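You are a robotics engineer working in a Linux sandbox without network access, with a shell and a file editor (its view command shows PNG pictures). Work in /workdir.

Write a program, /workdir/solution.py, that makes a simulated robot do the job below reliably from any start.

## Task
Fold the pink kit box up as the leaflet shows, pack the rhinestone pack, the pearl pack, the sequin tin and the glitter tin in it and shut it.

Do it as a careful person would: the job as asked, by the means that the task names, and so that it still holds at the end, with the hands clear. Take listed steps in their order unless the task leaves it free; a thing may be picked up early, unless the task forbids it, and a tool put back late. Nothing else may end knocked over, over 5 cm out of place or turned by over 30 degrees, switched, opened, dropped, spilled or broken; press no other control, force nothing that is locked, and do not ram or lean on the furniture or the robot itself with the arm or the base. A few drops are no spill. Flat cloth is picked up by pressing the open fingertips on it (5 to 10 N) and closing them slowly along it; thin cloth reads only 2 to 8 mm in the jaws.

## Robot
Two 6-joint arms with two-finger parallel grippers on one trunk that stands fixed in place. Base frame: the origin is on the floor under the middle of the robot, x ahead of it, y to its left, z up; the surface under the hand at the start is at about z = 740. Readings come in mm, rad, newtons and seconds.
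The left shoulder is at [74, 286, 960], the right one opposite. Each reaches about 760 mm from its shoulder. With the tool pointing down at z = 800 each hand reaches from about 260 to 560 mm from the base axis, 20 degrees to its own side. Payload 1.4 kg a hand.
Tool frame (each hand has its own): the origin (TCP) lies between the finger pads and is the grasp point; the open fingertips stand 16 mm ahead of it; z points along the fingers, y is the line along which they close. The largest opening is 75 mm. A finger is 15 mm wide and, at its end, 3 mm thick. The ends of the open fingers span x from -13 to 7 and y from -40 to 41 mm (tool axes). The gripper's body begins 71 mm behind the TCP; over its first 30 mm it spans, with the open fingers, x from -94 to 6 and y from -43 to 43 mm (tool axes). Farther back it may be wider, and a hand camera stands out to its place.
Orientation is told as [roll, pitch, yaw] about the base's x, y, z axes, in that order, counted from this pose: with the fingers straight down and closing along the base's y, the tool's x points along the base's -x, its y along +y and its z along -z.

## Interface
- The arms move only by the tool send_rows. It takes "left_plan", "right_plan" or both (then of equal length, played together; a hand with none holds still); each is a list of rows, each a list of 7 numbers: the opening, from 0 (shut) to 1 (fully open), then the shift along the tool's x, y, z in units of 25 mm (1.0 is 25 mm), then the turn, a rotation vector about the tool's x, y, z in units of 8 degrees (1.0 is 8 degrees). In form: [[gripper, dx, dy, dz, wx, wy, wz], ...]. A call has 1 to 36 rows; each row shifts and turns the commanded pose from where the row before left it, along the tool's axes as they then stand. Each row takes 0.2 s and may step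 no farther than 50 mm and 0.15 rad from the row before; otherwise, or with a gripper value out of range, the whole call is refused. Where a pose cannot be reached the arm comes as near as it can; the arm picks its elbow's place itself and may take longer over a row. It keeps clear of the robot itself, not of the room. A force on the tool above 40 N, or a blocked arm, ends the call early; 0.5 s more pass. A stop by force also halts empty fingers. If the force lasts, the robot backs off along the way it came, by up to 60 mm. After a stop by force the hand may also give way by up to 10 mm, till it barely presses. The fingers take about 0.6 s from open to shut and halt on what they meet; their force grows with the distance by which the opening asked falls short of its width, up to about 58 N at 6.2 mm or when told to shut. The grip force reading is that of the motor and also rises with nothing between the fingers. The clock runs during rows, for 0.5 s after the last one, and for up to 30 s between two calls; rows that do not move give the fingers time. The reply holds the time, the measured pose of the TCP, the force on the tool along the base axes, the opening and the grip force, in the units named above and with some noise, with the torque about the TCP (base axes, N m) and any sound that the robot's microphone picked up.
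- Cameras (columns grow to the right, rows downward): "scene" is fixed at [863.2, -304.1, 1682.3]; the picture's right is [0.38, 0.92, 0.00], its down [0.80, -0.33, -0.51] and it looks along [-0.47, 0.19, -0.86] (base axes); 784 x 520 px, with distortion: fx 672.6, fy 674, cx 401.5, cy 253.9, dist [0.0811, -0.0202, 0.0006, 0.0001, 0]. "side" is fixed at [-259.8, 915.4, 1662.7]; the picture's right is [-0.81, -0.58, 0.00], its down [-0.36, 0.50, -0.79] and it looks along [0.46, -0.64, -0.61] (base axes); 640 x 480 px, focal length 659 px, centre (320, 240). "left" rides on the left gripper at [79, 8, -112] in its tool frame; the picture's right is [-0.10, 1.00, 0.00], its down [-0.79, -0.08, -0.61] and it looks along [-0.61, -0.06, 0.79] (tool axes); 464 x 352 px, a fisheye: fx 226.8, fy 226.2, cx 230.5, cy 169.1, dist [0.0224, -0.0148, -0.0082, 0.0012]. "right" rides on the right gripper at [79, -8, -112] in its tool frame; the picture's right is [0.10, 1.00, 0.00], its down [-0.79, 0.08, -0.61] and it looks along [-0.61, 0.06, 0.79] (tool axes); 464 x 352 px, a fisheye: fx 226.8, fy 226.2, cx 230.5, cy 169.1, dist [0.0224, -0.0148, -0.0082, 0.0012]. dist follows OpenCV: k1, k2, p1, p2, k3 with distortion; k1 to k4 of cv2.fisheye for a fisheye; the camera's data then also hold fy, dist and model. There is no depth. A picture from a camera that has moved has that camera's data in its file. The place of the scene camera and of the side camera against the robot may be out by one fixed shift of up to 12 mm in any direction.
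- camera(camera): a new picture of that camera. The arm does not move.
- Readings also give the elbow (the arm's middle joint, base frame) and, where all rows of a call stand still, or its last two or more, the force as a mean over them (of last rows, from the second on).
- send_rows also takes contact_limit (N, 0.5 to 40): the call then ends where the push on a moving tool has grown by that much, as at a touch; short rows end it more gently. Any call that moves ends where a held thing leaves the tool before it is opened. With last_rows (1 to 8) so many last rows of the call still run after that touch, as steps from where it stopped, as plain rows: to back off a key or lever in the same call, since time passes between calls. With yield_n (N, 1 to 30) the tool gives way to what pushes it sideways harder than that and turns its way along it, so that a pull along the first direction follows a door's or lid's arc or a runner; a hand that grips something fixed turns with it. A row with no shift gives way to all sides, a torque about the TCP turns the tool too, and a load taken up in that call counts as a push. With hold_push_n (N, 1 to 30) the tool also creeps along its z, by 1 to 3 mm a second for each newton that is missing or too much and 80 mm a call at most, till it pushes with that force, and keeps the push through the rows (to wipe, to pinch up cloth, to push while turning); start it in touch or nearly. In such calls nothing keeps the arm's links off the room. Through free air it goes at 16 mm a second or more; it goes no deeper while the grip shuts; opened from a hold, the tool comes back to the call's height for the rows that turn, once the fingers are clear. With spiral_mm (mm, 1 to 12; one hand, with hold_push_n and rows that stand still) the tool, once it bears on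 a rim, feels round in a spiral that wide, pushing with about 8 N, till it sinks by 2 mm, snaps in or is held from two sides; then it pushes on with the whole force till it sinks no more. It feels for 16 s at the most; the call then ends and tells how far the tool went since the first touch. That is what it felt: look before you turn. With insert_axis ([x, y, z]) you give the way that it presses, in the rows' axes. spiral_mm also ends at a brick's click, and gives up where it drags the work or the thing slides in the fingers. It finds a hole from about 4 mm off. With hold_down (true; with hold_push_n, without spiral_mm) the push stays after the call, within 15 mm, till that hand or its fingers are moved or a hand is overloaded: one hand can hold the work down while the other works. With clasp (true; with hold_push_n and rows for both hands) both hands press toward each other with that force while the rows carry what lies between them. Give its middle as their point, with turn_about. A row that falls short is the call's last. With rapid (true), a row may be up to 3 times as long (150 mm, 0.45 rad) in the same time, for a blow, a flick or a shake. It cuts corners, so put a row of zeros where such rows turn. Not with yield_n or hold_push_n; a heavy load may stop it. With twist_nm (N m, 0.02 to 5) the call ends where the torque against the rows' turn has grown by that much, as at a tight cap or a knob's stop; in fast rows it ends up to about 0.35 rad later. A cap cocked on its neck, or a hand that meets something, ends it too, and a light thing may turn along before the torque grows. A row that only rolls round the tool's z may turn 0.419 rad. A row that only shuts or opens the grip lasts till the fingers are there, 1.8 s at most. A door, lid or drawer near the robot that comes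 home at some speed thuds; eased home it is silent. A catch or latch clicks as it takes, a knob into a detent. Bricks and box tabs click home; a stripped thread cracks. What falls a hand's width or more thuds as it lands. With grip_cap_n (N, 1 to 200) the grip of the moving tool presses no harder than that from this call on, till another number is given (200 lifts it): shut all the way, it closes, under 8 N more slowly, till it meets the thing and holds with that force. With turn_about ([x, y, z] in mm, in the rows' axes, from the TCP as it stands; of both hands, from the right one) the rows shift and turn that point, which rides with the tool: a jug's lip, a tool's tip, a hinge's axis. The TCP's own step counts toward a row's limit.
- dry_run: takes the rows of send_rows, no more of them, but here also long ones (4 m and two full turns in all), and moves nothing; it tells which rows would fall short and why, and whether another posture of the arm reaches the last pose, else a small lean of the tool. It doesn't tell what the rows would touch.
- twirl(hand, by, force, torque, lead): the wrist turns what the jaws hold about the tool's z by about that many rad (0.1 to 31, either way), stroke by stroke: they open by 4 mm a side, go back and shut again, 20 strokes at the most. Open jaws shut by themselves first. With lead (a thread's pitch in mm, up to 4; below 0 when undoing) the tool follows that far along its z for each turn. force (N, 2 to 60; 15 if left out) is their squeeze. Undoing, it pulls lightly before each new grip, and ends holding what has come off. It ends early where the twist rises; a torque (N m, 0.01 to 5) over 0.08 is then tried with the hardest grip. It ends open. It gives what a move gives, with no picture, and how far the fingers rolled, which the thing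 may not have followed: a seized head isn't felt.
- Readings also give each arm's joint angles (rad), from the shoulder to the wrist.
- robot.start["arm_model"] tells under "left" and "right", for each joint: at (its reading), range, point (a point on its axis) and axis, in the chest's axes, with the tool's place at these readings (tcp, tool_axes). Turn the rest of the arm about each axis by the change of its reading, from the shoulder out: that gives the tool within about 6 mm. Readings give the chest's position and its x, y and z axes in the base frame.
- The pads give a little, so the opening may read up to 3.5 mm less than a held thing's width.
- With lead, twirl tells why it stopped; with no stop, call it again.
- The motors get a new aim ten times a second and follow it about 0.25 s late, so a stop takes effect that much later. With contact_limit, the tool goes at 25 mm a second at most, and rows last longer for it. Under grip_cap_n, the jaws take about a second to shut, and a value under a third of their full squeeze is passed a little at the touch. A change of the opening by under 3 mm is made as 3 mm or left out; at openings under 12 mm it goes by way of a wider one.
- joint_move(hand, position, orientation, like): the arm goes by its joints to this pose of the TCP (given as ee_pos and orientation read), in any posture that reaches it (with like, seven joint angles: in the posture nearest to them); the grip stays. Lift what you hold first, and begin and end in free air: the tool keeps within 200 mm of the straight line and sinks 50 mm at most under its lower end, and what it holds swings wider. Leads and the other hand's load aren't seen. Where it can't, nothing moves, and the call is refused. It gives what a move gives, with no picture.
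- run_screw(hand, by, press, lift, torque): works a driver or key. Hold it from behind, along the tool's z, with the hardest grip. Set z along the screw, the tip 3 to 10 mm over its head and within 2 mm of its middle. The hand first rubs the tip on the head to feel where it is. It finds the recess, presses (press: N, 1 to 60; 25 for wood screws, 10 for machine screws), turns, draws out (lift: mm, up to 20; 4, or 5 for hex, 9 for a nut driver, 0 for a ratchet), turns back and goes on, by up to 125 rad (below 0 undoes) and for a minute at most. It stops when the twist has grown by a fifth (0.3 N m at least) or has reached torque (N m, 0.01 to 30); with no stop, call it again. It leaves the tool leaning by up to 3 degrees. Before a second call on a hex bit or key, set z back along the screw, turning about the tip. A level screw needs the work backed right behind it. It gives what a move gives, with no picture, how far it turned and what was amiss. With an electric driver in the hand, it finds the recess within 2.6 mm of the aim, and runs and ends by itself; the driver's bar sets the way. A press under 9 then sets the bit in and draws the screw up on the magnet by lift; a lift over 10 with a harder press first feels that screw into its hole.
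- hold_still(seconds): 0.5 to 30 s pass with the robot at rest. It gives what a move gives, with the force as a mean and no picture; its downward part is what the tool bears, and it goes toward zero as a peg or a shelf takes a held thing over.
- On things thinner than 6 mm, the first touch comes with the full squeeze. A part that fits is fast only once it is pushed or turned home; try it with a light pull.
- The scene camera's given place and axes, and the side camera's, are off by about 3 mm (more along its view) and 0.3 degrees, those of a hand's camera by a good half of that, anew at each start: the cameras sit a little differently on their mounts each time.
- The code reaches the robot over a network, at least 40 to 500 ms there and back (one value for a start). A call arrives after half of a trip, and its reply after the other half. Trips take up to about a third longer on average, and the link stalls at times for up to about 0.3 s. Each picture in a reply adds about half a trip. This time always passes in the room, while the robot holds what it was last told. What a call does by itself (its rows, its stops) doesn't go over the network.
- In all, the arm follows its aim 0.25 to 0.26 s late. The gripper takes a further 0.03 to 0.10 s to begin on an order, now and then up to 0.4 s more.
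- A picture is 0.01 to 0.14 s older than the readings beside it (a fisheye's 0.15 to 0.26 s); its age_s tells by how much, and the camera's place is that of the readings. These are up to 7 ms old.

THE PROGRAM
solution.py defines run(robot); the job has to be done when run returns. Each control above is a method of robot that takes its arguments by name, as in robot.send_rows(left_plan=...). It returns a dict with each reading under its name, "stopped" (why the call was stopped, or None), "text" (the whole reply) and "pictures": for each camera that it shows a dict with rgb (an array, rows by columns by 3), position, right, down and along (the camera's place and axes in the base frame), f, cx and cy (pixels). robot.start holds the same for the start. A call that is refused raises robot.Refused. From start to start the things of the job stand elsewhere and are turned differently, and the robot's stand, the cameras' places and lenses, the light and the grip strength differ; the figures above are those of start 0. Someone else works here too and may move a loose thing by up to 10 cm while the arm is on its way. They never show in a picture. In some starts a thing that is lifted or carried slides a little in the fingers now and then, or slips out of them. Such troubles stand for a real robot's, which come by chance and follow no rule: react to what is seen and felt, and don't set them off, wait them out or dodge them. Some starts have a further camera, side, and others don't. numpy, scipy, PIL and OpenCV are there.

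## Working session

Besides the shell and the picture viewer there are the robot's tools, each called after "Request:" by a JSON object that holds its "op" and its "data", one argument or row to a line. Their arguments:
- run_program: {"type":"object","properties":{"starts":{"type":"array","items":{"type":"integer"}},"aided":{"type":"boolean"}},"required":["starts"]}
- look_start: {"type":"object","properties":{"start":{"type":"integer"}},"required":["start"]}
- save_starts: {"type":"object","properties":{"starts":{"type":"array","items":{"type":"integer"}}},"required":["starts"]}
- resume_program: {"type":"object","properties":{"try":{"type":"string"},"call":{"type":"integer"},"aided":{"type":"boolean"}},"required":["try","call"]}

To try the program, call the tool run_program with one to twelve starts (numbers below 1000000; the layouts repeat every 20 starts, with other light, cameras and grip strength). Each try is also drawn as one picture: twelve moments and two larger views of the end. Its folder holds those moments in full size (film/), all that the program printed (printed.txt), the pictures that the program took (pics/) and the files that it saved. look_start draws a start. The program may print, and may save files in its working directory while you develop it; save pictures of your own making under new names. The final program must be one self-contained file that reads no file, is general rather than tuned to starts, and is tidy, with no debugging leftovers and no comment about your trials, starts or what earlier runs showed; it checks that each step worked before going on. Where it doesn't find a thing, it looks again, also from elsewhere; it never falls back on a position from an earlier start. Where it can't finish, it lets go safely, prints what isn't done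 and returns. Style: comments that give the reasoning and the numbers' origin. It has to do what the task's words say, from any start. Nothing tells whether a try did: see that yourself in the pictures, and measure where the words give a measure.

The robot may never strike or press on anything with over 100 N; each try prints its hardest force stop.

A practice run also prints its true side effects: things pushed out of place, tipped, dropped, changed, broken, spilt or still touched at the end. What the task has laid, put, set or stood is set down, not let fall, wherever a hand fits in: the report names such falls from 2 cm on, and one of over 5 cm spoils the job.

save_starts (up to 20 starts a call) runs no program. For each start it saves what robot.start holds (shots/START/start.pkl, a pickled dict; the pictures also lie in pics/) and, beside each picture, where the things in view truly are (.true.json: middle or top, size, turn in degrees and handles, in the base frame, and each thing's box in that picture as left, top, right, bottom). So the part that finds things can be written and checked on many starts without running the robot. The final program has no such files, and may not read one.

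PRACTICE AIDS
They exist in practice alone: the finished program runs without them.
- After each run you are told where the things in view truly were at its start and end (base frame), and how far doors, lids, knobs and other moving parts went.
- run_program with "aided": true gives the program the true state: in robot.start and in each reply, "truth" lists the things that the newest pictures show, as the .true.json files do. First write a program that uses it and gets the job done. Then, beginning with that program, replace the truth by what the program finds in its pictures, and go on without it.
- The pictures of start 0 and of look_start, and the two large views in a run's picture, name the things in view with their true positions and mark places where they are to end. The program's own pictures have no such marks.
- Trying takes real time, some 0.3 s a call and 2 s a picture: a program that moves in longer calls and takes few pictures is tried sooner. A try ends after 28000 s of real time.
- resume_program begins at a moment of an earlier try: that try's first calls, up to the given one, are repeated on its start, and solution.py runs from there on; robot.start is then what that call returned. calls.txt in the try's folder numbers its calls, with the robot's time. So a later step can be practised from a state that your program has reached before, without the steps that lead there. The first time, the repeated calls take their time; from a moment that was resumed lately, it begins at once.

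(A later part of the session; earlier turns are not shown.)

```bash
cd /workdir && cat src/07_rig.py src/08_start.py src/09_drag.py
```

```text
# ---------------------------------------------------------------- moving and looking

# One way to do a step: the arm, its poses and joint angles in turn, its opening, the numbers that were
# chosen, and the way in which the other hand holds the box meanwhile. A lower score is better.
Way = collections.namedtuple("Way", "score arm poses q width choice holder", defaults=[None])
# The hull round a hand that the robot keeps off its trunk, as dry_run tells it: place in tool axes, radius.
GUARD = np.array([[x, y, -59, 35] for x in (-84, -44, -4) for y in (-49, 0, 49)]
                 + [[84, 0, -122, 39], [62, 0, -62, 18], [0, 47, 8, 21], [0, -47, 8, 21]])
AIM = unit([-0.3, 0, 0.95])  # in tool axes, the middle of what a hand's camera sees beyond the fingers


def best(ways, what):
    if not ways:
        raise Failed(f"no arm can {what}")
    return min(ways, key=lambda way: way.score)


def trunk_room(middles, radii):
    """How far these balls stay from the bar that carries the arms."""
    return (np.linalg.norm(np.maximum(np.abs(middles) - [146, 400, 849], 0), axis=-1) - radii).min(-1)


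class Rig:
    """Moves the arms and takes the pictures. It keeps what is known of the box, the board and the things."""

    def __init__(self, robot):
        self.robot = robot
        self.arms = self.left, self.right = Arm(robot.start, "left"), Arm(robot.start, "right")
        self.eyes = {name: None for name in ("scene", "side") if name in robot.start["pictures"]}  # their true poses
        self.box = self.board = None
        self.things = kit()
        self.clicks = 0
        self.holder = None  # the arm that last took hold of the box
        self.caution = 3  # mm that are added to the guard; more after each move that it has cut short
        self.slips = collections.Counter()  # how often each way of pinching a flap has gained nothing

    def other(self, arm):
        return self.right if arm is self.left else self.left

    def call(self, control, **arguments):
        reply = getattr(self.robot, control)(**arguments)
        for arm in self.arms if control != "camera" else []:
            arm.read(reply)
        self.clicks += str(reply.get("heard")).count("click")
        return reply

    def play(self, **options):
        """Sends the queued rows of both arms."""
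        while arms := [arm for arm in self.arms if arm.queue]:
            count = min(36, max(len(arm.queue) for arm in arms))
            try:
                reply = self.call("send_rows", **{arm.hand + "_plan": arm.rows(count) for arm in arms}, **options)
                trouble = reply["stopped"] or next((reply[key] for key in reply if "out of reach" in key), None)
            except self.robot.Refused as refusal:
                trouble = str(refusal)
            if trouble:
                self.caution += 5 * ("robot's body" in trouble)
                self.resync()
                raise (Slipped if "left the tool" in trouble else Stopped)(trouble)

    def resync(self):
        """Rows are relative, and after a stop their starting point is unknown. A move by joints sets it anew."""
        for arm in self.arms:
            arm.rebase()
        for arm in self.arms:
            with contextlib.suppress(self.robot.Refused):
                self.call("joint_move", hand=arm.hand, position=arm.command[:3, 3].tolist(), like=np.insert(arm.motors, 2, 0).tolist(),
                          orientation=Rotation.from_matrix(arm.command[:3, :3] @ DOWN).as_euler("xyz").tolist())

    def wait(self, seconds):
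        self.call("hold_still", seconds=seconds)

    def room(self, arm, q, balls, push=0):
        """How far the arm stays from the robot's trunk and shoulder, the leaflet and the table."""
        middles, radii = balls
        # The robot checks the command, and to push, the command lies beyond the hand.
        guard = trunk_room(app(arm.nominal(q + arm.give(q, -push * Z)), GUARD[:, :3]), GUARD[:, 3] + self.caution)
        x, y, z = np.moveaxis(middles, -1, 0)
        u, v, height = np.moveaxis(app(inv(self.board), middles), -1, 0)
        shoulder = (np.hypot(x - 70, y - arm.side * 295) - radii - 55)[..., 8:]
        # The leaflet stands beyond the board's far edge, up to 14 degrees askew, and leans away from it.
        foot = BOARD[0] + 15
        for at in (app(inv(self.board), thing.T[:3, 3]) for thing in self.things if thing.T is not None):
            if at[0] + 45 > BOARD[0] + 15:  # where a thing lies, it must stand farther back
                foot = np.maximum(foot, at[0] + 45 - 0.25 * abs(v - at[1]))
        leaflet = np.maximum((foot - u) * 0.9 + (height + 10) * 0.42, abs(v + 80) - 280) - radii
        table = (z - LEVEL - 1.5 - radii)[..., radii > 9]
        return np.min([guard, trunk_room(middles[..., 7:, :], radii[7:]), shoulder.min(-1), leaflet.min(-1), table.min(-1)], 0)

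    def card_room(self, box, middles, radii, but=()):
        """How far these balls stay from the box and from the things."""
        things = [thing for thing in self.things if thing.T is not None and thing.name not in but]
        return np.min([box.room(middles, radii, but)] + [thing.room(box, middles, radii) for thing in things], 0)

    def mutual(self, arm, q, width, other_q, other_width):
        """How far the arms stay from each other, in truth and as the robot reckons: it keeps the wrists 20 mm apart."""
        other, n = self.other(arm), len(ARM_BALLS) + 4
        (a, r), (b, s) = arm.balls(q, width, nominal=True), other.balls(other_q, other_width, nominal=True)
        return np.minimum(apart(*arm.balls(q, width), *other.balls(other_q, other_width)),
                          apart(a[..., :n, :], r[:n], b[..., :n, :], s[:n]) - 20)

    def ways(self, arm, G, cost, width, boxes, choices, but=(), push=0, near=slice(None)):
        """Those of the candidates G, each a series of poses, that are in reach and clear: the best first.

        The poses picked by near are checked against the boxes, but for the panels that are to be touched."""
        q, spare = arm.ik(G)
        k = np.flatnonzero(spare.min(1) > 0.08)
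        if not len(k):
            return []
        q, spare = q[k], spare[k].min(1)
        middles, radii = arm.balls(q, width)
        room = self.room(arm, q, (middles, radii), push).min(1)
        card = np.min([self.card_room(box, middles[:, near], radii, but) for box in boxes], (0, 2))
        score = (cost[k] + 60 * short(spare, 0.3) + 0.5 * short(room, 20) + 10 * short(room, 6)
                 + 2 * short(card, 8) + 20 * short(card, 1))
        return [Way(score[i], arm, G[k[i]], q[i], width, [c[k[i]] for c in choices])
                for i in np.argsort(score) if room[i] > 0 and card[i] > -1]

    def pairs(self, workers, holders):
        """The best of the workers' ways, each with the best holder's way that keeps clear of it."""
        pairs, holders = [], holders[:400]
        q, scores = np.array([holder.q[-1] for holder in holders]), np.array([holder.score for holder in holders])
        for way in workers[:14] if holders else []:
            if any(pair.score < way.score + scores[0] for pair in pairs):
                break
            clear = np.min([self.mutual(holders[0].arm, q, holders[0].width, at, way.width) for at in way.q[::-2]], 0)
            total = way.score + scores + 0.4 * short(clear, 30) + 10 * short(clear, 10)
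            if clear[total.argmin()] > 0:
                pairs.append(way._replace(score=total.min(), holder=holders[total.argmin()]))
        return pairs

    def travel(self, arm, G, grip=None, floor=830):
        """Up, over and down to G by the lowest way that is clear. The fingertips end 12 mm below the hand's balls."""
        other, width, start = self.other(arm), max(arm.grip, grip or 0), arm.goal

        def lowest(q):
            middles, radii = arm.balls(q, 75)
            return (middles[:, 2] - radii).min()

        def clearance(path):
            """Where the way begins or ends close to something, it only has to lead away from that."""
            q = np.array(path)
            balls, places = arm.balls(q, width), arm.fk(q)[:, :3, 3]
            clear = np.min([self.room(arm, q, balls), self.card_room(self.box, *balls) - 12,
                            self.mutual(arm, q, width, other.q, other.width)], 0)
            excused = [short(clear[end] + 0.1 * np.linalg.norm(places - places[end], axis=1), 15) for end in (0, -1)]
            return (clear + np.maximum(*excused)).min()

        def above(T, height, pull):
            """Far out, the arm gets higher only by drawing in."""
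            return shift(short(lowest(arm.ik(T)[0]), height) * (Z + pull * unit((arm.foot - T[:3, 3]) * [1, 1, 0]))) @ T

        found = []
        for rise, aside, pull in sorted(itertools.product((0, 35, 80, 140, 210), (0, 0.15, 0.32, 0.5), (0, 0.7)),
                                        key=lambda c: c[0] + 350 * c[1] + 30 * c[2]):
            with contextlib.suppress(Failed):
                high = above(G, floor + rise, pull)
                up, down = arm.line(start, above(start, floor + rise, pull), 25), arm.line(high, G, 20)
                middle = (up[-1] + arm.ik(high)[0]) / 2
                middle[0] += arm.sign[0] * arm.side * aside
                while lowest(middle) < floor + rise and middle[1] > arm.limits[1, 0] + 0.1:
                    middle[1] -= 0.04
                over = arm.swing(up[-1], middle) + arm.swing(middle, arm.ik(high)[0])
                clear = clearance([arm.q_goal] + up + over + down)
                found.append((clear - 0.01 * rise, up, over, down))
                if clear > 12:
                    break
        clear, up, over, down = max(found, key=lambda way: way[0], default=(-1, [], [], []))
        if clear < 0:
            raise Failed(f"no clear way for the {arm.hand} arm to {G[:3, 3].round()}")
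        arm.add(up, 0 * Z).add(over, grip=grip).add(down).touch = TIP
        self.play()

    def park(self, *arms):
        """High up on its own side, where it neither hides the box nor is in the other arm's way."""
        for arm in arms:
            G = pose(lean(180 + arm.side * 10, arm.side * 10, 10), [300, arm.side * 400 + 30, 930])
            if gap(arm.goal, G)[0] > 25:
                self.travel(arm, G)

    def grip(self, way):
        """Comes in along the fingers and shuts them on a wall."""
        self.travel(way.arm, way.poses[0], way.width)
        self.holder = way.arm.to(way.poses[1], 12).to(grip=0, rows=4)
        self.play()

    def release(self, arm, opening, back=55):
        """Ends the push first, since the hand would drop as the fingers open, and draws back along them."""
        arm.to(push=0 * Z).to(grip=opening, rows=3).toward(arm.goal @ shift(-back * Z), 15)
        self.play(grip_cap_n=200)  # lifts any limit on the squeeze

    def let_go(self):
        """Takes both hands off whatever they may touch; the holder last, since the box may cling to the other one."""
        for arm in self.arms:
            arm.cancel()
        for arm in sorted(self.arms, key=lambda arm: arm is self.holder):
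            if arm.push.any() or self.box and self.card_room(self.box, *arm.balls(arm.q, arm.width)) < 30:
                with contextlib.suppress(Failed):
                    self.release(arm, min(75, arm.width + 18), 95)

    @contextlib.contextmanager
    def recovering(self):
        try:
            yield
        except Failed as trouble:
            print("letting go:", trouble)
            self.let_go()

    def prepare(self, camera, picture):
        view = View(picture, [np.concatenate(parts) for parts in zip(*(arm.balls(arm.q, arm.width) for arm in self.arms))])
        if camera not in self.eyes:
            arm = self.left if camera == "left" else self.right
            view.T = view.given = arm.pose @ inv(arm.nominal(arm.motors)) @ view.T
            view.doubt = (1.5, 0.004)
        elif self.eyes[camera] is not None:
            view.T = view.given = self.eyes[camera]
            view.doubt = (0.4, 0.0006)
        return view

    def view(self, camera):
        if camera not in self.eyes:
            self.wait(0.5)  # a hand's picture is older than the readings
        return self.prepare(camera, self.call("camera", camera=camera)["pictures"][camera])

    def fixed_views(self):
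        return [self.view(camera) for camera in self.eyes]

    def peer(self, point, offset):
        """A picture of this point by whichever hand's camera gets nearest to that offset from it."""
        ways = []
        for arm in self.arms:
            azimuth = heading(point - arm.foot)
            turn, toward, by, back = grid(np.arange(-120, 121, 20), [-60, 0, 60], [0, 15, 30], [0, 50, 100])
            R, eye = lean(azimuth + 180 + turn, azimuth + toward, by), point + offset - np.outer(back, np.r_[polar(1, azimuth), 0])
            off_aim = np.degrees(np.arccos(np.clip((R @ AIM * unit(point - eye)).sum(1), -1, 1)))
            G = pose(R, eye - R @ arm.mount[:3, 3])
            cost = 0.5 * off_aim + 0.15 * back + 0.02 * abs(turn) + 0.02 * np.linalg.norm(G[:, :3, 3] - arm.goal[:3, 3], axis=1)
            ways += self.ways(arm, np.stack([G @ shift(30 * Z), G], 1), cost, 75, [self.box], [])[:1]
        way = best(ways, "look there")
        self.park(self.other(way.arm))
        self.travel(way.arm, way.poses[-1], 75)
        return self.view(way.arm.hand)

    def look(self, views=(), *doubts, only=NAMES):
        """Finds the box anew. Each doubt is a list of ways in which some of its creases may now stand."""
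        views = list(views) + self.fixed_views()
        named = {name for choices in doubts for name in choices[0]}
        sure = [name for name in only if not any(name in carried(n) for n in named)]
        box, share = fit_box(self.box, views, [], 10, (14, 8, 4, 2), sure)
        for enough, reach, turn in ((0.55, 130, 30), (0.3, 400, 90)):
            if share < enough:  # it may have been moved
                for view in views:
                    view.T = view.given
                elsewhere, more = fit_box(search_box(views, self.box, reach, turn), views, [], 10, (14, 8, 4, 2), sure)
                box, share = fit_box(elsewhere if more > share + 0.1 else box, views, [], 4, (4, 2), sure)
        if share < 0.3:
            raise Failed("the box is not seen")
        for choices in doubts:
            box = best_choice(box, views, choices)
        fitted, _ = fit_box(box, views, [name for name in only if name in named or box.angles[name] > 3], 4, (5, 3, 2), only)
        self.box = Box(fitted.T, box.angles | {name: max(0.0, fitted.angles[name]) for name in named})
        return views


def tries(count, complaint):
    yield from range(count)
    raise Failed(complaint)


# ---------------------------------------------------------------- getting ready

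def find_blank(rig):
    """Finds the blank and the board. The fixed cameras' poses are fitted to the blank, which thus sets the frame."""
    views = [rig.prepare(camera, rig.robot.start["pictures"][camera]) for camera in rig.eyes]
    rig.box = search_box(views, Box(shift([400, 100, LEVEL])), 300, 90)
    rig.board = search_board(views, rig.box)
    for tried in tries(3, "the blank is not seen"):
        for arm in rig.arms:  # out of the cameras' way, and elsewhere each time
            rig.travel(arm, pose(lean(180), [300 - 30 * tried, arm.side * (400 + 50 * tried) + 30, 930 + 30 * tried]))
        views = rig.fixed_views()
        rig.box, share = fit_box(search_box(views, Box(shift([400, 100, LEVEL])), 300, 90), views, [], 30, (12, 6, 3, 2))
        if share > 0.55:
            rig.eyes = {camera: view.T for camera, view in zip(rig.eyes, views)}
            rig.board = search_board(views, rig.box)
            for thing in rig.things:
                thing.find(views, rig.board, rig.box)
            return


def shoot(rig, arm):
    """Adds what a picture of the flat blank tells about this arm's errors."""
    view = rig.view(arm.hand)
    expected, view.doubt = view.given, (20, 0.06)
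    for search_first in (False, True):
        view.T = expected
        view.given = rig.box.T @ inv(search_box([view], rig.box, 70, 15).T) @ expected if search_first else expected
        _, share = fit_box(rig.box, [view], [], 0.01, (30, 20, 12, 6, 3, 2, 2))
        if share > 0.7 and len(view.edges(rig.box)["at"]) > 80:
            arm.shots.append((arm.motors, arm.way, view.T @ inv(arm.mount), pose_weight(view, rig.box, arm.mount)))
            return arm.calibrate()


def calibrate(rig, arm):
    """Shows the hand's camera the blank from postures like those of the work; high up while the errors are unknown."""
    other, draw = rig.other(arm), np.random.default_rng(0).uniform
    rig.park(other)
    for _ in tries(20, f"the {arm.hand} hand's camera does not see the blank"):
        if len(arm.shots) >= 11:
            return
        with rig.recovering():
            # The fixed cameras tell whether the blank has stayed. If so, their noise is not taken over.
            before = rig.box
            for _ in tries(500, "no posture to look from"):
                p = app(rig.box.T, [draw(-130, 130), draw(-170, 250 if arm.side > 0 else 100), 150 if len(arm.shots) < 3 else draw(55, 110)])
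                azimuth = heading(p - arm.foot)
                G = pose(lean(azimuth + 180 + draw(-80, 80), azimuth + draw(-70, 70), draw(0, 45)), p)
                q, spare = arm.ik(G)
                if spare > 0.2 and min(rig.room(arm, q, arm.balls(q, 75)), rig.mutual(arm, q, 75, other.q, 75)) > 40:
                    break
            rig.travel(arm, G, floor=800)
            rig.look()
            distance, angle = gap(before.T, rig.box.T)
            if distance < 3 and angle < 0.015:
                rig.box = before
            shoot(rig, arm)


def find_thing(rig, thing):
    """Looks for it with the fixed cameras, then from above the box and from along the board."""
    rig.park(*rig.arms)
    if thing.find(rig.look(), rig.board, rig.box):
        return
    for point in [app(rig.board, [0, v, 0]) for v in (-240, -420)] + [rig.box.T[:3, 3], app(rig.board, [0, 250, 0])]:
        with rig.recovering():
            if thing.find([rig.peer(point, 300 * Z)] + rig.fixed_views(), rig.board, rig.box):
                return
    raise Failed(f"the {thing.name} is not seen")


def get_ready(rig):
    find_blank(rig)
    for arm in (rig.right, rig.left):
        calibrate(rig, arm)
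    for thing in rig.things:
        if thing.T is None:
            find_thing(rig, thing)


# ---------------------------------------------------------------- holding and sliding the box

SIDES = ["left side", "right side"]
ROLLS = [0, -10, 10, -20, 20, -30, 30]


def jaws_at(F, y, flip, roll, tilt, width, x, z):
    """The jaws across a crease F, with the tip of the inner pad at (x, y, z).

    Tilt leans the fingers to point outward, roll leans them along the crease, flip turns the hand round."""
    y, flip, roll, tilt, width, x, z = np.broadcast_arrays(y, flip, roll, tilt, width, x, z)
    upright = lean(90 * flip)
    R = spin(1, -np.radians(tilt)) @ spin(0, np.radians(roll)) @ upright
    corner = np.where(roll == 0, -2.5, np.where(roll * flip < 0, 5, -10))  # the lowest place on the fingertip's end
    tip = np.stack([corner, -np.sign(upright[..., 0, 1]) * width / 2, 16 + 0 * corner], -1)
    return F @ pose(R, np.stack([x, y, z], -1) - (R @ tip[..., None])[..., 0])


def side_grips(rig, arm, box, name, then, places, height=18):
    """Ways to take a side by its faces, and then to give the box each of these motions and the side each angle."""
    F = box.crease(name)
    v, flip, roll = grid(places, [1, -1], ROLLS)
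    upright = jaws_at(F, v * np.sign(F[:3, 1] @ box.T[:3, 1]), flip, roll, 0, 0, 0, height)
    G = [motion @ hinged(F, angle - 90) @ upright for motion, angle in [(np.eye(4), box.angles[name])] + then]
    G = np.stack([G[0] @ shift(-50 * Z)] + G, 1)
    reach = arm.ik(G[:, -1] @ shift(-55 * Z))[1]  # to draw back at the end
    cost = 0.1 * abs(roll) + 0.1 * abs(v - places[0]) + 500 * short(reach, 0.08)
    return rig.ways(arm, G, cost, 28, [box], [[name] * len(v)], but=[name, "base"], near=slice(2))


def plan_drag(rig, T):
    """The box is slid by a side that is up, with that side 2 mm off the board. The grip is above what is packed."""
    box, ways = rig.box, []
    motions = [shift(2 * Z) @ between(box.T, T, t) @ inv(box.T) for t in (0, 0.5, 1)] + [T @ inv(box.T)]
    for arm, name in itertools.product(rig.arms, SIDES):
        if box.angles[name] > 55:
            ways += side_grips(rig, arm, box, name, [(motion, box.angles[name]) for motion in motions], [0, 25, -25], 24)[:1]
    return best(ways, "slide the box there")


def drag(rig, T):
    way = plan_drag(rig, T)
    rig.park(rig.other(way.arm))
    rig.grip(way)
    for G in way.poses[2:]:
        way.arm.to(G, 8)
    rig.play()
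    way.arm.to(shift(-way.arm.lag() * [1, 1, 0]) @ way.arm.goal, 4)  # friction has held it back
    rig.play()
    way.arm.q_goal = way.arm.q
    rig.box = Box(T, rig.box.angles)
    rig.release(way.arm, way.width)
    rig.look([rig.view(way.arm.hand)])


def sites(rig, middle):
    """Places on the board to which the box can slide without meeting anything, the nearest to the middle first."""
    box = rig.box
    skew = heading(rig.board[:3, 0])  # the box may also turn from the board's way toward the robot's
    u, v, yaw = grid(np.arange(-75, 76, 15), np.arange(-300, 161, 15), np.arange(min(0, -skew) - 10, max(0, -skew) + 15, 10))
    T = rig.board @ pose(spin(2, np.radians(yaw)), np.column_stack([u, v, 0 * u]))
    T = T[np.argsort(np.linalg.norm(T[:, :2, 3] - middle, axis=1) + 2 * abs(yaw + skew) + abs(yaw))]
    shape = Box(np.eye(4), box.angles)
    corners = app(T, np.vstack(list(shape.outlines().values())))
    raised = np.where(corners[..., 2] > LEVEL + 20, corners[..., 0], np.inf)
    T = T[(app(inv(rig.board), corners)[..., 0].max(1) < BOARD[0] + 22) & (raised.min(1) > 185)]  # the leaflet and the trunk
    loose = [thing.balls() for thing in rig.things if thing.T is not None and thing.in_box is None]
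    for site in T:
        backward = inv(between(box.T, site, np.linspace(0, 1, 13)))
        rooms = (shape.room(app(backward, middles), radii) for middles, radii in loose)
        if all(room.min() > min(15, room[0] - 1) for room in rooms):  # from a thing that is closer, it has to move away
            yield site


def score(plan, box):
    try:
        return plan(box).score
    except Failed:
        return np.inf


def choose_site(rig, plan, middle=(400, 80), good=14):
    """The score of the place at which the plan works best, and that place: None if the box had better stay."""
    found = [(score(plan, rig.box), None)]
    for site in itertools.islice(sites(rig, middle), 300) if max(rig.box.angles[name] for name in SIDES) > 55 else []:
        if found[-1][0] < good or len(found) > 12:
            break
        if (there := score(plan, Box(site, rig.box.angles))) < np.inf:
            with contextlib.suppress(Failed):
                found.append((there + 0.2 * plan_drag(rig, site).score, site))
    return min(found, key=lambda place: place[0] + (0 if place[1] is None else 8))


def bring(rig, plan, middle=(400, 80), good=14):
    """The plan's way, after the box has been slid to a better place for it if need be."""
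    if choose_site(rig, plan, middle, good)[1] is not None:
        rig.park(*rig.arms)
        views = rig.look()
        for thing in rig.things:  # someone may have moved them
            if thing.in_box is None:
                thing.find(views, rig.board, rig.box)
        if (site := choose_site(rig, plan, middle, good)[1]) is not None:
            drag(rig, site)
    return plan(rig.box)
```

```bash
cd /workdir && cat src/10_flaps.py src/12_pack.py
```

```text
# ---------------------------------------------------------------- the sides, the lid's wings and its flap

# A crease springs back to about 0.6 of the angle at which it was held for some seconds.
# Each flap: its length, where along the crease it can be pinched, the angle it is to keep, the first and the last
# angle that it is bent to.
# A side that leans out lifts its front ear into the inner wall's way, and the wings must pass inside the sides.
Flap = collections.namedtuple("Flap", "length places rest peaks")
FLAPS = {"left side": Flap(53, [0, -28, 28, -55, 55], 83, (156, 162)),  # any farther, the walls would bend its ears back
         "right side": Flap(53, [0, -28, 28, -55, 55], 83, (156, 162)),
         "left lid wing": Flap(45.5, [-10, 5, -25], 87, (152, 172)),
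         "right lid wing": Flap(45.5, [10, -5, 25], 87, (152, 172)),
         "lid flap": Flap(46.3, [0, -15, 15], 63, (114, 122))}
PIN = 22  # N on the inner fingertip: less lets the blank creep, and the robot stops at 40
STEEP = 34  # from this angle on, a flap's edge slides up a pad that closes on it (friction 0.6)
LEAD = 103  # mm that the command may run ahead of the hand before the robot takes the arm for blocked


def profile(length, angle):
    """A flap seen along its crease: points up its outer face, and last the inner corner of its edge."""
    along, across = polar(1, angle), polar(1.5, angle + 90)
    return np.vstack([np.outer(np.linspace(0, length, 50), along) - across, length * along + across])


def pin_depth(length, angle):
    """How far inside the crease the inner fingertip stands: close for lifting, far in to leave room for bending over."""
    return min(14 if angle < 20 else 20 if angle < STEEP else 58, 68 - profile(length, angle)[:, 0].max())


def plan_pinch(rig, box, name, gently=False):
    flap, F, angle = FLAPS[name], box.crease(name), box.angles[name]
    depth = pin_depth(flap.length, angle)
    tops = [17] if gently or angle < 3.5 else [36, 30, 24] if angle < STEEP else [32, 26, 20]  # how far the hand tilts
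    y, flip, roll, top = grid(flap.places, [1, -1], [0, -12, 12, -24, 24], tops)
    steps = [(-2, 75, -depth, 1.5), (top, 55 if angle < 20 else 15, -depth, 4), (top, 75, -depth, 4), (0, 75, -min(depth, 25), 80)]
    G = np.stack([jaws_at(F, y, flip, roll, tilt, width, x, z) for tilt, width, x, z in steps], 1)
    # The board has to back the inner fingertip, and the outer one too while that gropes for a low edge.
    backed = inside(rig.board, app(F, np.column_stack([0 * y + (flap.length if angle < 8 else -depth), y, 0 * y])))
    k, ways = np.flatnonzero(backed > 14), []
    for arm in rig.arms if len(k) else []:
        arm.touch = TIP
        q = arm.ik(G[k])[0][:, :3]
        pressing = q + arm.give(q, -18 * Z)
        spare = np.minimum(pressing - arm.limits[:, 0], arm.limits[:, 1] - pressing).min((1, 2))
        turn = np.abs(q[:, 0, 5] - arm.q_goal[5]) if gap(arm.goal, F)[0] < 200 else 0
        slips = np.array([rig.slips[name, arm.hand, *choice] for choice in zip(flip[k], roll[k])])
        # A low edge slips off a fingertip that leans far along it, since only a corner of the pad gets down to it.
        cost = (0.2 * abs(roll[k]) + 25 * (angle < 7.5) * (abs(roll[k]) > 12) + 2 * slips + 0.02 * abs(y[k] - flap.places[0]) + 0.7 * (max(tops) - top[k]) + 300 * short(spare, 0.06) + turn
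                + 1.5 * short(LEAD, arm.lead(q[:, 1], -(PIN if angle < 25 else 18) * Z)) + 0.2 * short(70, arm.lead(q[:, 0], -PIN * Z)))
        ways += rig.ways(arm, G[k], cost, 75, [box], [y[k], flip[k], roll[k], top[k]], but=[name, PANELS[name][0]], push=PIN)[:1]
    return best(ways, f"pinch the {name}")


def plan_flap(rig, box, name):
    """The hardest of the pinches that this flap still needs."""
    angles = [box.angles[name]] + [angle for angle in (10, 30, 70) if angle > box.angles[name] + 5]
    return max((plan_pinch(rig, box.folded({name: angle}), name) for angle in angles), key=lambda way: way.score)


class Pinch:
    """One hand folds a flap: its inner fingertip pins the card down, and the hand tilts and closes about that tip.

    The card is too light to stay down while a crease bends, so the same hand has to hold it."""

    def __init__(self, rig, name, slips=0):
        # A low edge sits on the very end of the pad. If it has slipped off, it is lifted less far and from lower down.
        self.gently = rig.box.angles[name] < 3.5 or rig.box.angles[name] < 12 and slips % 3 > 0
        way = plan_pinch(rig, rig.box, name, self.gently)
        self.rig, self.name, self.arm = rig, name, way.arm
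        self.last_tilt = way.choice[3] - 5 * (self.gently and slips % 3 == 2)
        self.y, self.flip, self.roll, self.top = way.choice
        self.F, self.length, self.angle = rig.box.crease(name), FLAPS[name].length, rig.box.angles[name]
        self.depth = pin_depth(self.length, self.angle)
        edge = profile(self.length, self.angle)
        self.tilt = -2.3 - 0.6 * min(slips, 3) if edge[-2, 1] < 6 else 0  # the outer tip goes down to the board
        self.width = min(72, self.depth + edge[:, 0].max())
        self.inner_tip = app(inv(self.at(0, 75, 0)), app(self.F, [0, self.y, 0]))

    def at(self, tilt, width, depth, up=0):
        return jaws_at(self.F, self.y, self.flip, self.roll, tilt, width, -depth, self.heel(tilt) + up)

    @staticmethod
    def heel(tilt):
        """The pad's tip rises as the finger, 3 mm thick, rolls on to its back."""
        return 1.5 + 3 * max(0, math.sin(math.radians(tilt)))

    def in_jaws(self, angle, tilt):
        """The flap's profile as (across the jaws, up the pads) from the inner fingertip."""
        return (profile(self.length, angle) - [-self.depth, self.heel(tilt)]) @ spin(2, math.radians(tilt))[:2, :2]

    def press(self, G, step, share, **more):
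        """Queues a move with the card pinned. The share is that of the inner finger in bearing the push."""
        arm = self.arm
        arm.touch = self.inner_tip * [1, share * self.width / 75, 1]
        return arm.to(G, step, -Z * PIN * min(1, LEAD / arm.lead(arm.ik(G)[0], -PIN * Z)), **more)

    def hover(self, G):
        distance, angle = gap(self.arm.goal, G)
        if distance < 170 and angle < 0.6 and self.arm.goal[2, 3] > LEVEL + 75:
            with contextlib.suppress(Failed):
                self.arm.to(G, 20, grip=75)
        if not self.arm.queue:
            self.rig.park(self.rig.other(self.arm))
            self.rig.travel(self.arm, G, 75)
        self.rig.play()

    def inspect(self):
        """From straight above, a low flap's angle hardly shows, so a second picture is taken from its inner side."""
        views = []
        for depths in ((130, 90), (min(self.depth, 25),)):
            depth = next((depth for depth in depths if self.rig.ways(
                self.arm, self.at(0, 75, depth, 75)[None, None], np.zeros(1), 75, [self.rig.box], [])), None)
            if depth is not None:
                self.hover(self.at(0, 75, depth, 75))
                views.append(self.rig.view(self.arm.hand))
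        self.rig.look(views, any_angle(self.name))

    def lift(self):
        """The outer pad grips the flap's edge by friction and carries it up as the hand tilts."""
        arm, start = self.arm, self.angle
        edge = self.in_jaws(self.angle, self.tilt)[-2]
        for _ in range(6):  # the jaws follow no step under 3 mm
            self.width -= 3.05
            self.press(self.at(self.tilt, self.width + 1, self.depth - 1), 3, 0.7, grip=self.width, rows=2).to()
            self.rig.play()
            if arm.squeeze >= 9.5:
                break
        bite, weak = edge[0] - self.width, 0
        for self.tilt in np.linspace(self.tilt, self.last_tilt, math.ceil((self.last_tilt - self.tilt) / 5) + 1)[1:]:
            while self.in_jaws(self.angle, self.tilt)[-2, 1] < max(0, edge[1]) and self.angle < 110:
                self.angle += 0.5
            # The squeeze fades as the flap rises, but closing would knock a low edge off the pad.
            needed = self.in_jaws(self.angle, self.tilt)[-2, 0] - bite
            if not self.gently and (needed < self.width - 2.5 and arm.squeeze < 12 or arm.squeeze < 6.5):
                self.width = max(8, min(needed, self.width - 3.05))
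            self.press(self.at(self.tilt, self.width + 1, self.depth - 1), 30, 1, grip=self.width, rows=2).to(rows=3 if self.tilt > 12 else 1)
            self.rig.play()
            weak = weak + 1 if arm.squeeze < 2 else 0
            if weak == 2 and start < 20 or self.gently and arm.squeeze < 6.3:
                break
        while start >= 20 and self.in_jaws(self.angle, self.tilt)[-2, 0] > self.width + 3:  # the edge has slid up the pad
            self.angle += 1

    def bend_over(self, peak):
        """The outer finger pushes the flap's face over, toward the inner one."""
        start, first_tilt, peak = self.angle, self.tilt, max(self.angle + 1, min(peak, 110 + 1.25 * self.depth))
        for angle in np.linspace(start, peak, math.ceil((peak - start) / 6) + 1)[1:]:
            tilt = np.interp(angle, [start, max(105, start + 25)], [first_tilt, self.top])
            if angle > 110:  # the outer fingertip must stay on the flap
                tilt = min(tilt, heading(self.in_jaws(angle, 0)[31]))
            flap = self.in_jaws(angle, tilt)
            if flap[:, 0].min() < 2:
                break
            self.angle, self.tilt, self.width = angle, tilt, flap[flap[:, 1] > -0.5, 0].max()
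            self.press(self.at(tilt, self.width, self.depth), 20, np.interp(angle, [120, 170], [1, 0]), grip=self.width)
        self.rig.play()

    def fold(self, peak, hold):
        rig, arm, start = self.rig, self.arm, self.angle
        opening = min(75, self.width + 9)
        self.hover(self.at(self.tilt, opening, self.depth, 75))
        arm.to(self.at(self.tilt, opening, self.depth, 60), 15, grip=opening).to(self.at(self.tilt, opening, self.depth, 7), 12)
        arm.to(self.at(self.tilt, opening, self.depth, -5), 3).to(rows=2)  # a push that meets nothing would swing the wrist
        self.press(self.at(self.tilt, opening, self.depth), 3, 0.15 if self.tilt < 0 else 1)
        with contextlib.suppress(Stopped):  # the way out is the same, and the next look tells what was gained
            if start < STEEP:
                self.lift()
            if start >= STEEP or start >= 20 and arm.squeeze < 5.5:
                self.bend_over(peak)
            if start > 12 or arm.squeeze > 2:
                rig.wait(hold)
        rig.box = rig.box.folded({self.name: max(start, min(0.6 * self.angle, 0.65 * (self.angle - 11)))})
        # The flap springs back against the outer finger, so the card stays pinned until the jaws are open.
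        tilt = min(30, max(self.tilt, 25) if self.angle > 140 else self.tilt)
        arm.touch = self.inner_tip
        arm.to(self.at(tilt, self.width, self.depth), 10, -10 * Z).to(self.at(tilt, 75, self.depth), 10, grip=75, rows=2)
        arm.to(self.at(min(tilt, 15), 75, self.depth, 8), 12, 0 * Z).toward(self.at(0, 75, min(self.depth, 25), 75), 15)
        rig.play()


def raise_flap(rig, name):
    """Pinch by pinch, since each one takes the flap some 40 degrees beyond where it then stays."""
    flap, bends, slips, before, pinch = FLAPS[name], 0, 0, -9, None
    for _ in tries(30, f"the {name} does not stay up"):
        with rig.recovering():
            if rig.box.angles[name] < STEEP or score(lambda box: plan_pinch(rig, box, name), rig.box) == np.inf:
                bring(rig, lambda box: plan_flap(rig, box, name), good=16 if rig.box.angles[name] < 3.5 else 30)
            Pinch(rig, name).inspect()
            if rig.box.angles[name] >= flap.rest - 2 * max(0, bends - 2):
                return
            slips, before = slips + 1 if rig.box.angles[name] < before + 2.5 else 0, rig.box.angles[name]
            if slips:
                rig.slips[name, pinch.arm.hand, pinch.flip, pinch.roll] += 1
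            pinch = Pinch(rig, name, slips)
            peak = min(flap.peaks[0] + 5 * max(0, bends - 1), flap.peaks[1])
            bends += pinch.angle > flap.rest - 20
            pinch.fold(peak, 7 + 2 * bends)


def raise_sides(rig):
    """The handier side first: once it is up, the box can be slid by it."""
    for name in sorted(SIDES, key=lambda name: score(lambda box: plan_flap(rig, box, name), rig.box)):
        raise_flap(rig, name)


# ---------------------------------------------------------------- packing

SLOTS = [(u, 4 + v, 1.5) for u, v in itertools.product((-31, 31), (34, -34))]  # quarters of the box's floor
HANDY = (380, 30)  # where both arms reach into the box
PAD = np.array([-4, 0, 9])  # in tool axes, the middle of the part of a pad that gets beside a thing


def carries(rig, box, thing, pick, place, by, spots, cost):
    """Ways to take the thing with the hand turned to pick, and to set it on a spot with the hand turned to place.

    The hand leans only about the jaws' line, alike at both ends, so that the thing stays level."""
    middle, ways = thing.T[:3, 3], []

    def held_at(point, yaw, level):
        """The fingertips' lowest corner is at this level."""
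        R = lean(yaw, yaw, by)
        p = point - R @ PAD
        p[:, 2] = level - np.minimum((R @ [5, 0, 16])[:, 2], (R @ [-10, 0, 16])[:, 2])
        return pose(R, p)

    jaws = spin(2, np.radians(pick)) @ Y
    width = np.full(len(by), 45) if thing.round else 2 * (thing.half / (np.abs(jaws @ thing.T[:3, :2]) + 1e-6)).min(1)
    # The fingertips stay 3.5 mm above whatever lies under them.
    over_board = np.maximum(inside(rig.board, middle + 32 * jaws), inside(rig.board, middle - 32 * jaws)) > -14
    bottom = middle[2] - 9
    level = np.maximum(bottom, np.where(over_board, LEVEL - 1.5, 0)) + 3.5
    grasp, put = held_at(middle, pick, level), held_at(spots, place, spots[:, 2] + level - bottom)
    cost = cost + 0.35 * abs(by) + 2 * (level - bottom - 3.5) + 0.5 * (width - width.min())
    for arm in rig.arms:
        inward = (arm.foot - middle) * [1, 1, 0]  # far out, the hand can rise only by drawing in
        above = 65 * Z + unit(inward) * np.clip(np.linalg.norm(inward) - 490, 0, 45)
        G = np.stack([shift(above) @ grasp, grasp, put, shift(68 * Z) @ put, shift(22 * Z) @ grasp], 1)
        # A hand that is already above it had better stay as it is turned.
        there = (np.linalg.norm(G[:, 0, :3, 3] - arm.goal[:3, 3], axis=1) < 25) & (G[:, 0, :3, 0] @ arm.goal[:3, 0] > 0.98)
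        ways += rig.ways(arm, G, cost - 8 * there, width.min() + 3, [box], [width], but=[thing.name])[:1]
    return best(ways, f"carry the {thing.name}")


def plan_pack(rig, box, thing):
    """A pack is taken across its 42 mm and laid lengthwise, which leaves room for the fingers between the rows."""
    taken = [other.in_box[:3, 3] for other in rig.things if other.in_box is not None]
    slots = np.array([slot for slot in SLOTS if all(np.linalg.norm(slot - at) > 45 for at in taken)] or SLOTS)
    turns = np.arange(0, 360, 30) if thing.round else heading(thing.T[:3, 1]) + np.array([0, 180])
    pick, place, by, slot = grid(turns, np.arange(0, 360, 90), [0, -10, 10, -20, 20, -30, 30], np.arange(len(slots)))
    cost = 6 * (place % 180 == 0) * (not thing.round) - 0.03 * slots[slot] @ [0.5, 1, 0]  # the far slots first
    return carries(rig, box, thing, pick, heading(box.T[:3, 0]) + place, by, app(box.T, slots[slot]), cost)


def plan_fetch(rig, box, thing):
    """A thing that cannot be packed from where it lies is first set down on a handier spot of the board.

    For that the hand may lean farther than the box's walls would allow, and take a pack askew or by its ends."""
    u, v = grid(np.arange(-120, 121, 30), np.arange(-390, 391, 30))
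    spots = app(rig.board, np.column_stack([u, v, 0 * u - 1.5]))
    reach = np.min([np.hypot(*(spots - arm.foot)[:, :2].T) for arm in rig.arms], 0)
    distance = np.linalg.norm(spots - thing.T[:3, 3], axis=1)
    room = rig.card_room(box, spots[:, None] + 9 * Z, np.array([38]), [thing.name])
    cost = 0.03 * distance + 0.2 * short(room, 45) + 0.1 * abs(reach - 430)
    k = [i for i in np.argsort(cost) if room[i] > 5 and distance[i] > 50 and reach[i] < 510][:8]
    if not k:
        raise Failed(f"there is no room for the {thing.name}")
    turns = heading(thing.T[:3, 1]) + np.add.outer([0, 90, 180, 270], [0, -30, 30] if thing.round else [0, -18, 18]).ravel()
    pick, turn, by, i = grid(turns, [0, -35, 35, -70, 70], [0, -20, 20, -32, 32, 38, -42, -50], k)
    return carries(rig, box, thing, pick, pick + turn, by, spots[i], cost[i] + 0.03 * abs(turn))


def is_packed(rig, thing):
    """Flat on the box's floor, and far enough from its walls to let the lid's wings and flap by."""
    corners = app(inv(rig.box.T) @ thing.T, thing.corners)
    return bool((np.abs(corners[:, :2] - [0, 5]) < [71, 75]).all())


def pick(rig, thing, plan):
    """Finds the thing again from just above it and takes it. Returns the way that it is then to go."""
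    way = plan(rig.box)
    for _ in tries(4, f"the {thing.name} keeps moving"):
        rig.park(rig.other(way.arm))
        rig.travel(way.arm, way.poses[0], 75)
        if not thing.find([rig.view(way.arm.hand)], rig.board, rig.box):
            find_thing(rig, thing)
        way = plan(rig.box)
        distance, angle = gap(way.arm.goal, way.poses[0])
        if distance < 15 and angle < 0.6:
            break
    arm = way.arm
    arm.to(way.poses[0], 10, grip=min(75, way.choice[0] + 21), rows=2).to(way.poses[4], 12).to(way.poses[1], 6).to()
    rig.play()
    arm.to(grip=0, rows=7)
    rig.play(grip_cap_n=20)
    if arm.width < 12:
        raise Failed(f"the {thing.name} was missed")
    return way


def carry(rig, thing, way):
    """Sets the thing down on its spot, or back where it was if the way there fails."""
    arm, in_hand = way.arm, inv(way.poses[1]) @ thing.T
    thing.T = None
    for above, down in ((way.poses[3], way.poses[2]), (way.poses[0], way.poses[1])):
        try:
            rig.travel(arm, above, floor=840)
            arm.to(shift(14 * Z) @ down, 10).to(shift(-2 * Z) @ down, 4).to(rows=2)
            rig.play()
            break
        except Slipped:
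            raise
        except Failed as trouble:
            print("putting it back:", trouble)
            arm.cancel()
    thing.T = arm.pose @ in_hand
    arm.to(grip=arm.width + 1).to(grip=min(75, max(arm.width, way.choice[0]) + 9), rows=3).to(above, 12)
    rig.play(grip_cap_n=200)
    return arm


def clear_the_blank(rig):
    """The blank creeps toward the robot while its first side is folded, and could push a thing out of reach."""
    for thing in rig.things:
        if thing.T[0, 3] < 245 and rig.box.room(*thing.balls()) < 45:
            with rig.recovering():
                carry(rig, thing, pick(rig, thing, functools.partial(plan_fetch, rig, thing=thing)))


def pack(rig, name):
    thing = next(thing for thing in rig.things if thing.name == name)
    plan, fetch = (functools.partial(planner, rig, thing=thing) for planner in (plan_pack, plan_fetch))
    for tried in tries(8, f"the {name} is not packed"):
        with rig.recovering():
            find_thing(rig, thing)
            direct = choose_site(rig, plan, HANDY, 25)[0]
            if direct > 45 + 30 * tried and choose_site(rig, fetch, HANDY, 45)[0] + 15 < direct:
                bring(rig, fetch, HANDY, 45)
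                carry(rig, thing, pick(rig, thing, fetch))
                continue
            bring(rig, plan, HANDY, 25)
            arm = carry(rig, thing, pick(rig, thing, plan))
            if thing.find(rig.look([rig.view(arm.hand)]), rig.board, rig.box) and is_packed(rig, thing):
                thing.in_box = inv(rig.box.T) @ thing.T
                return
```

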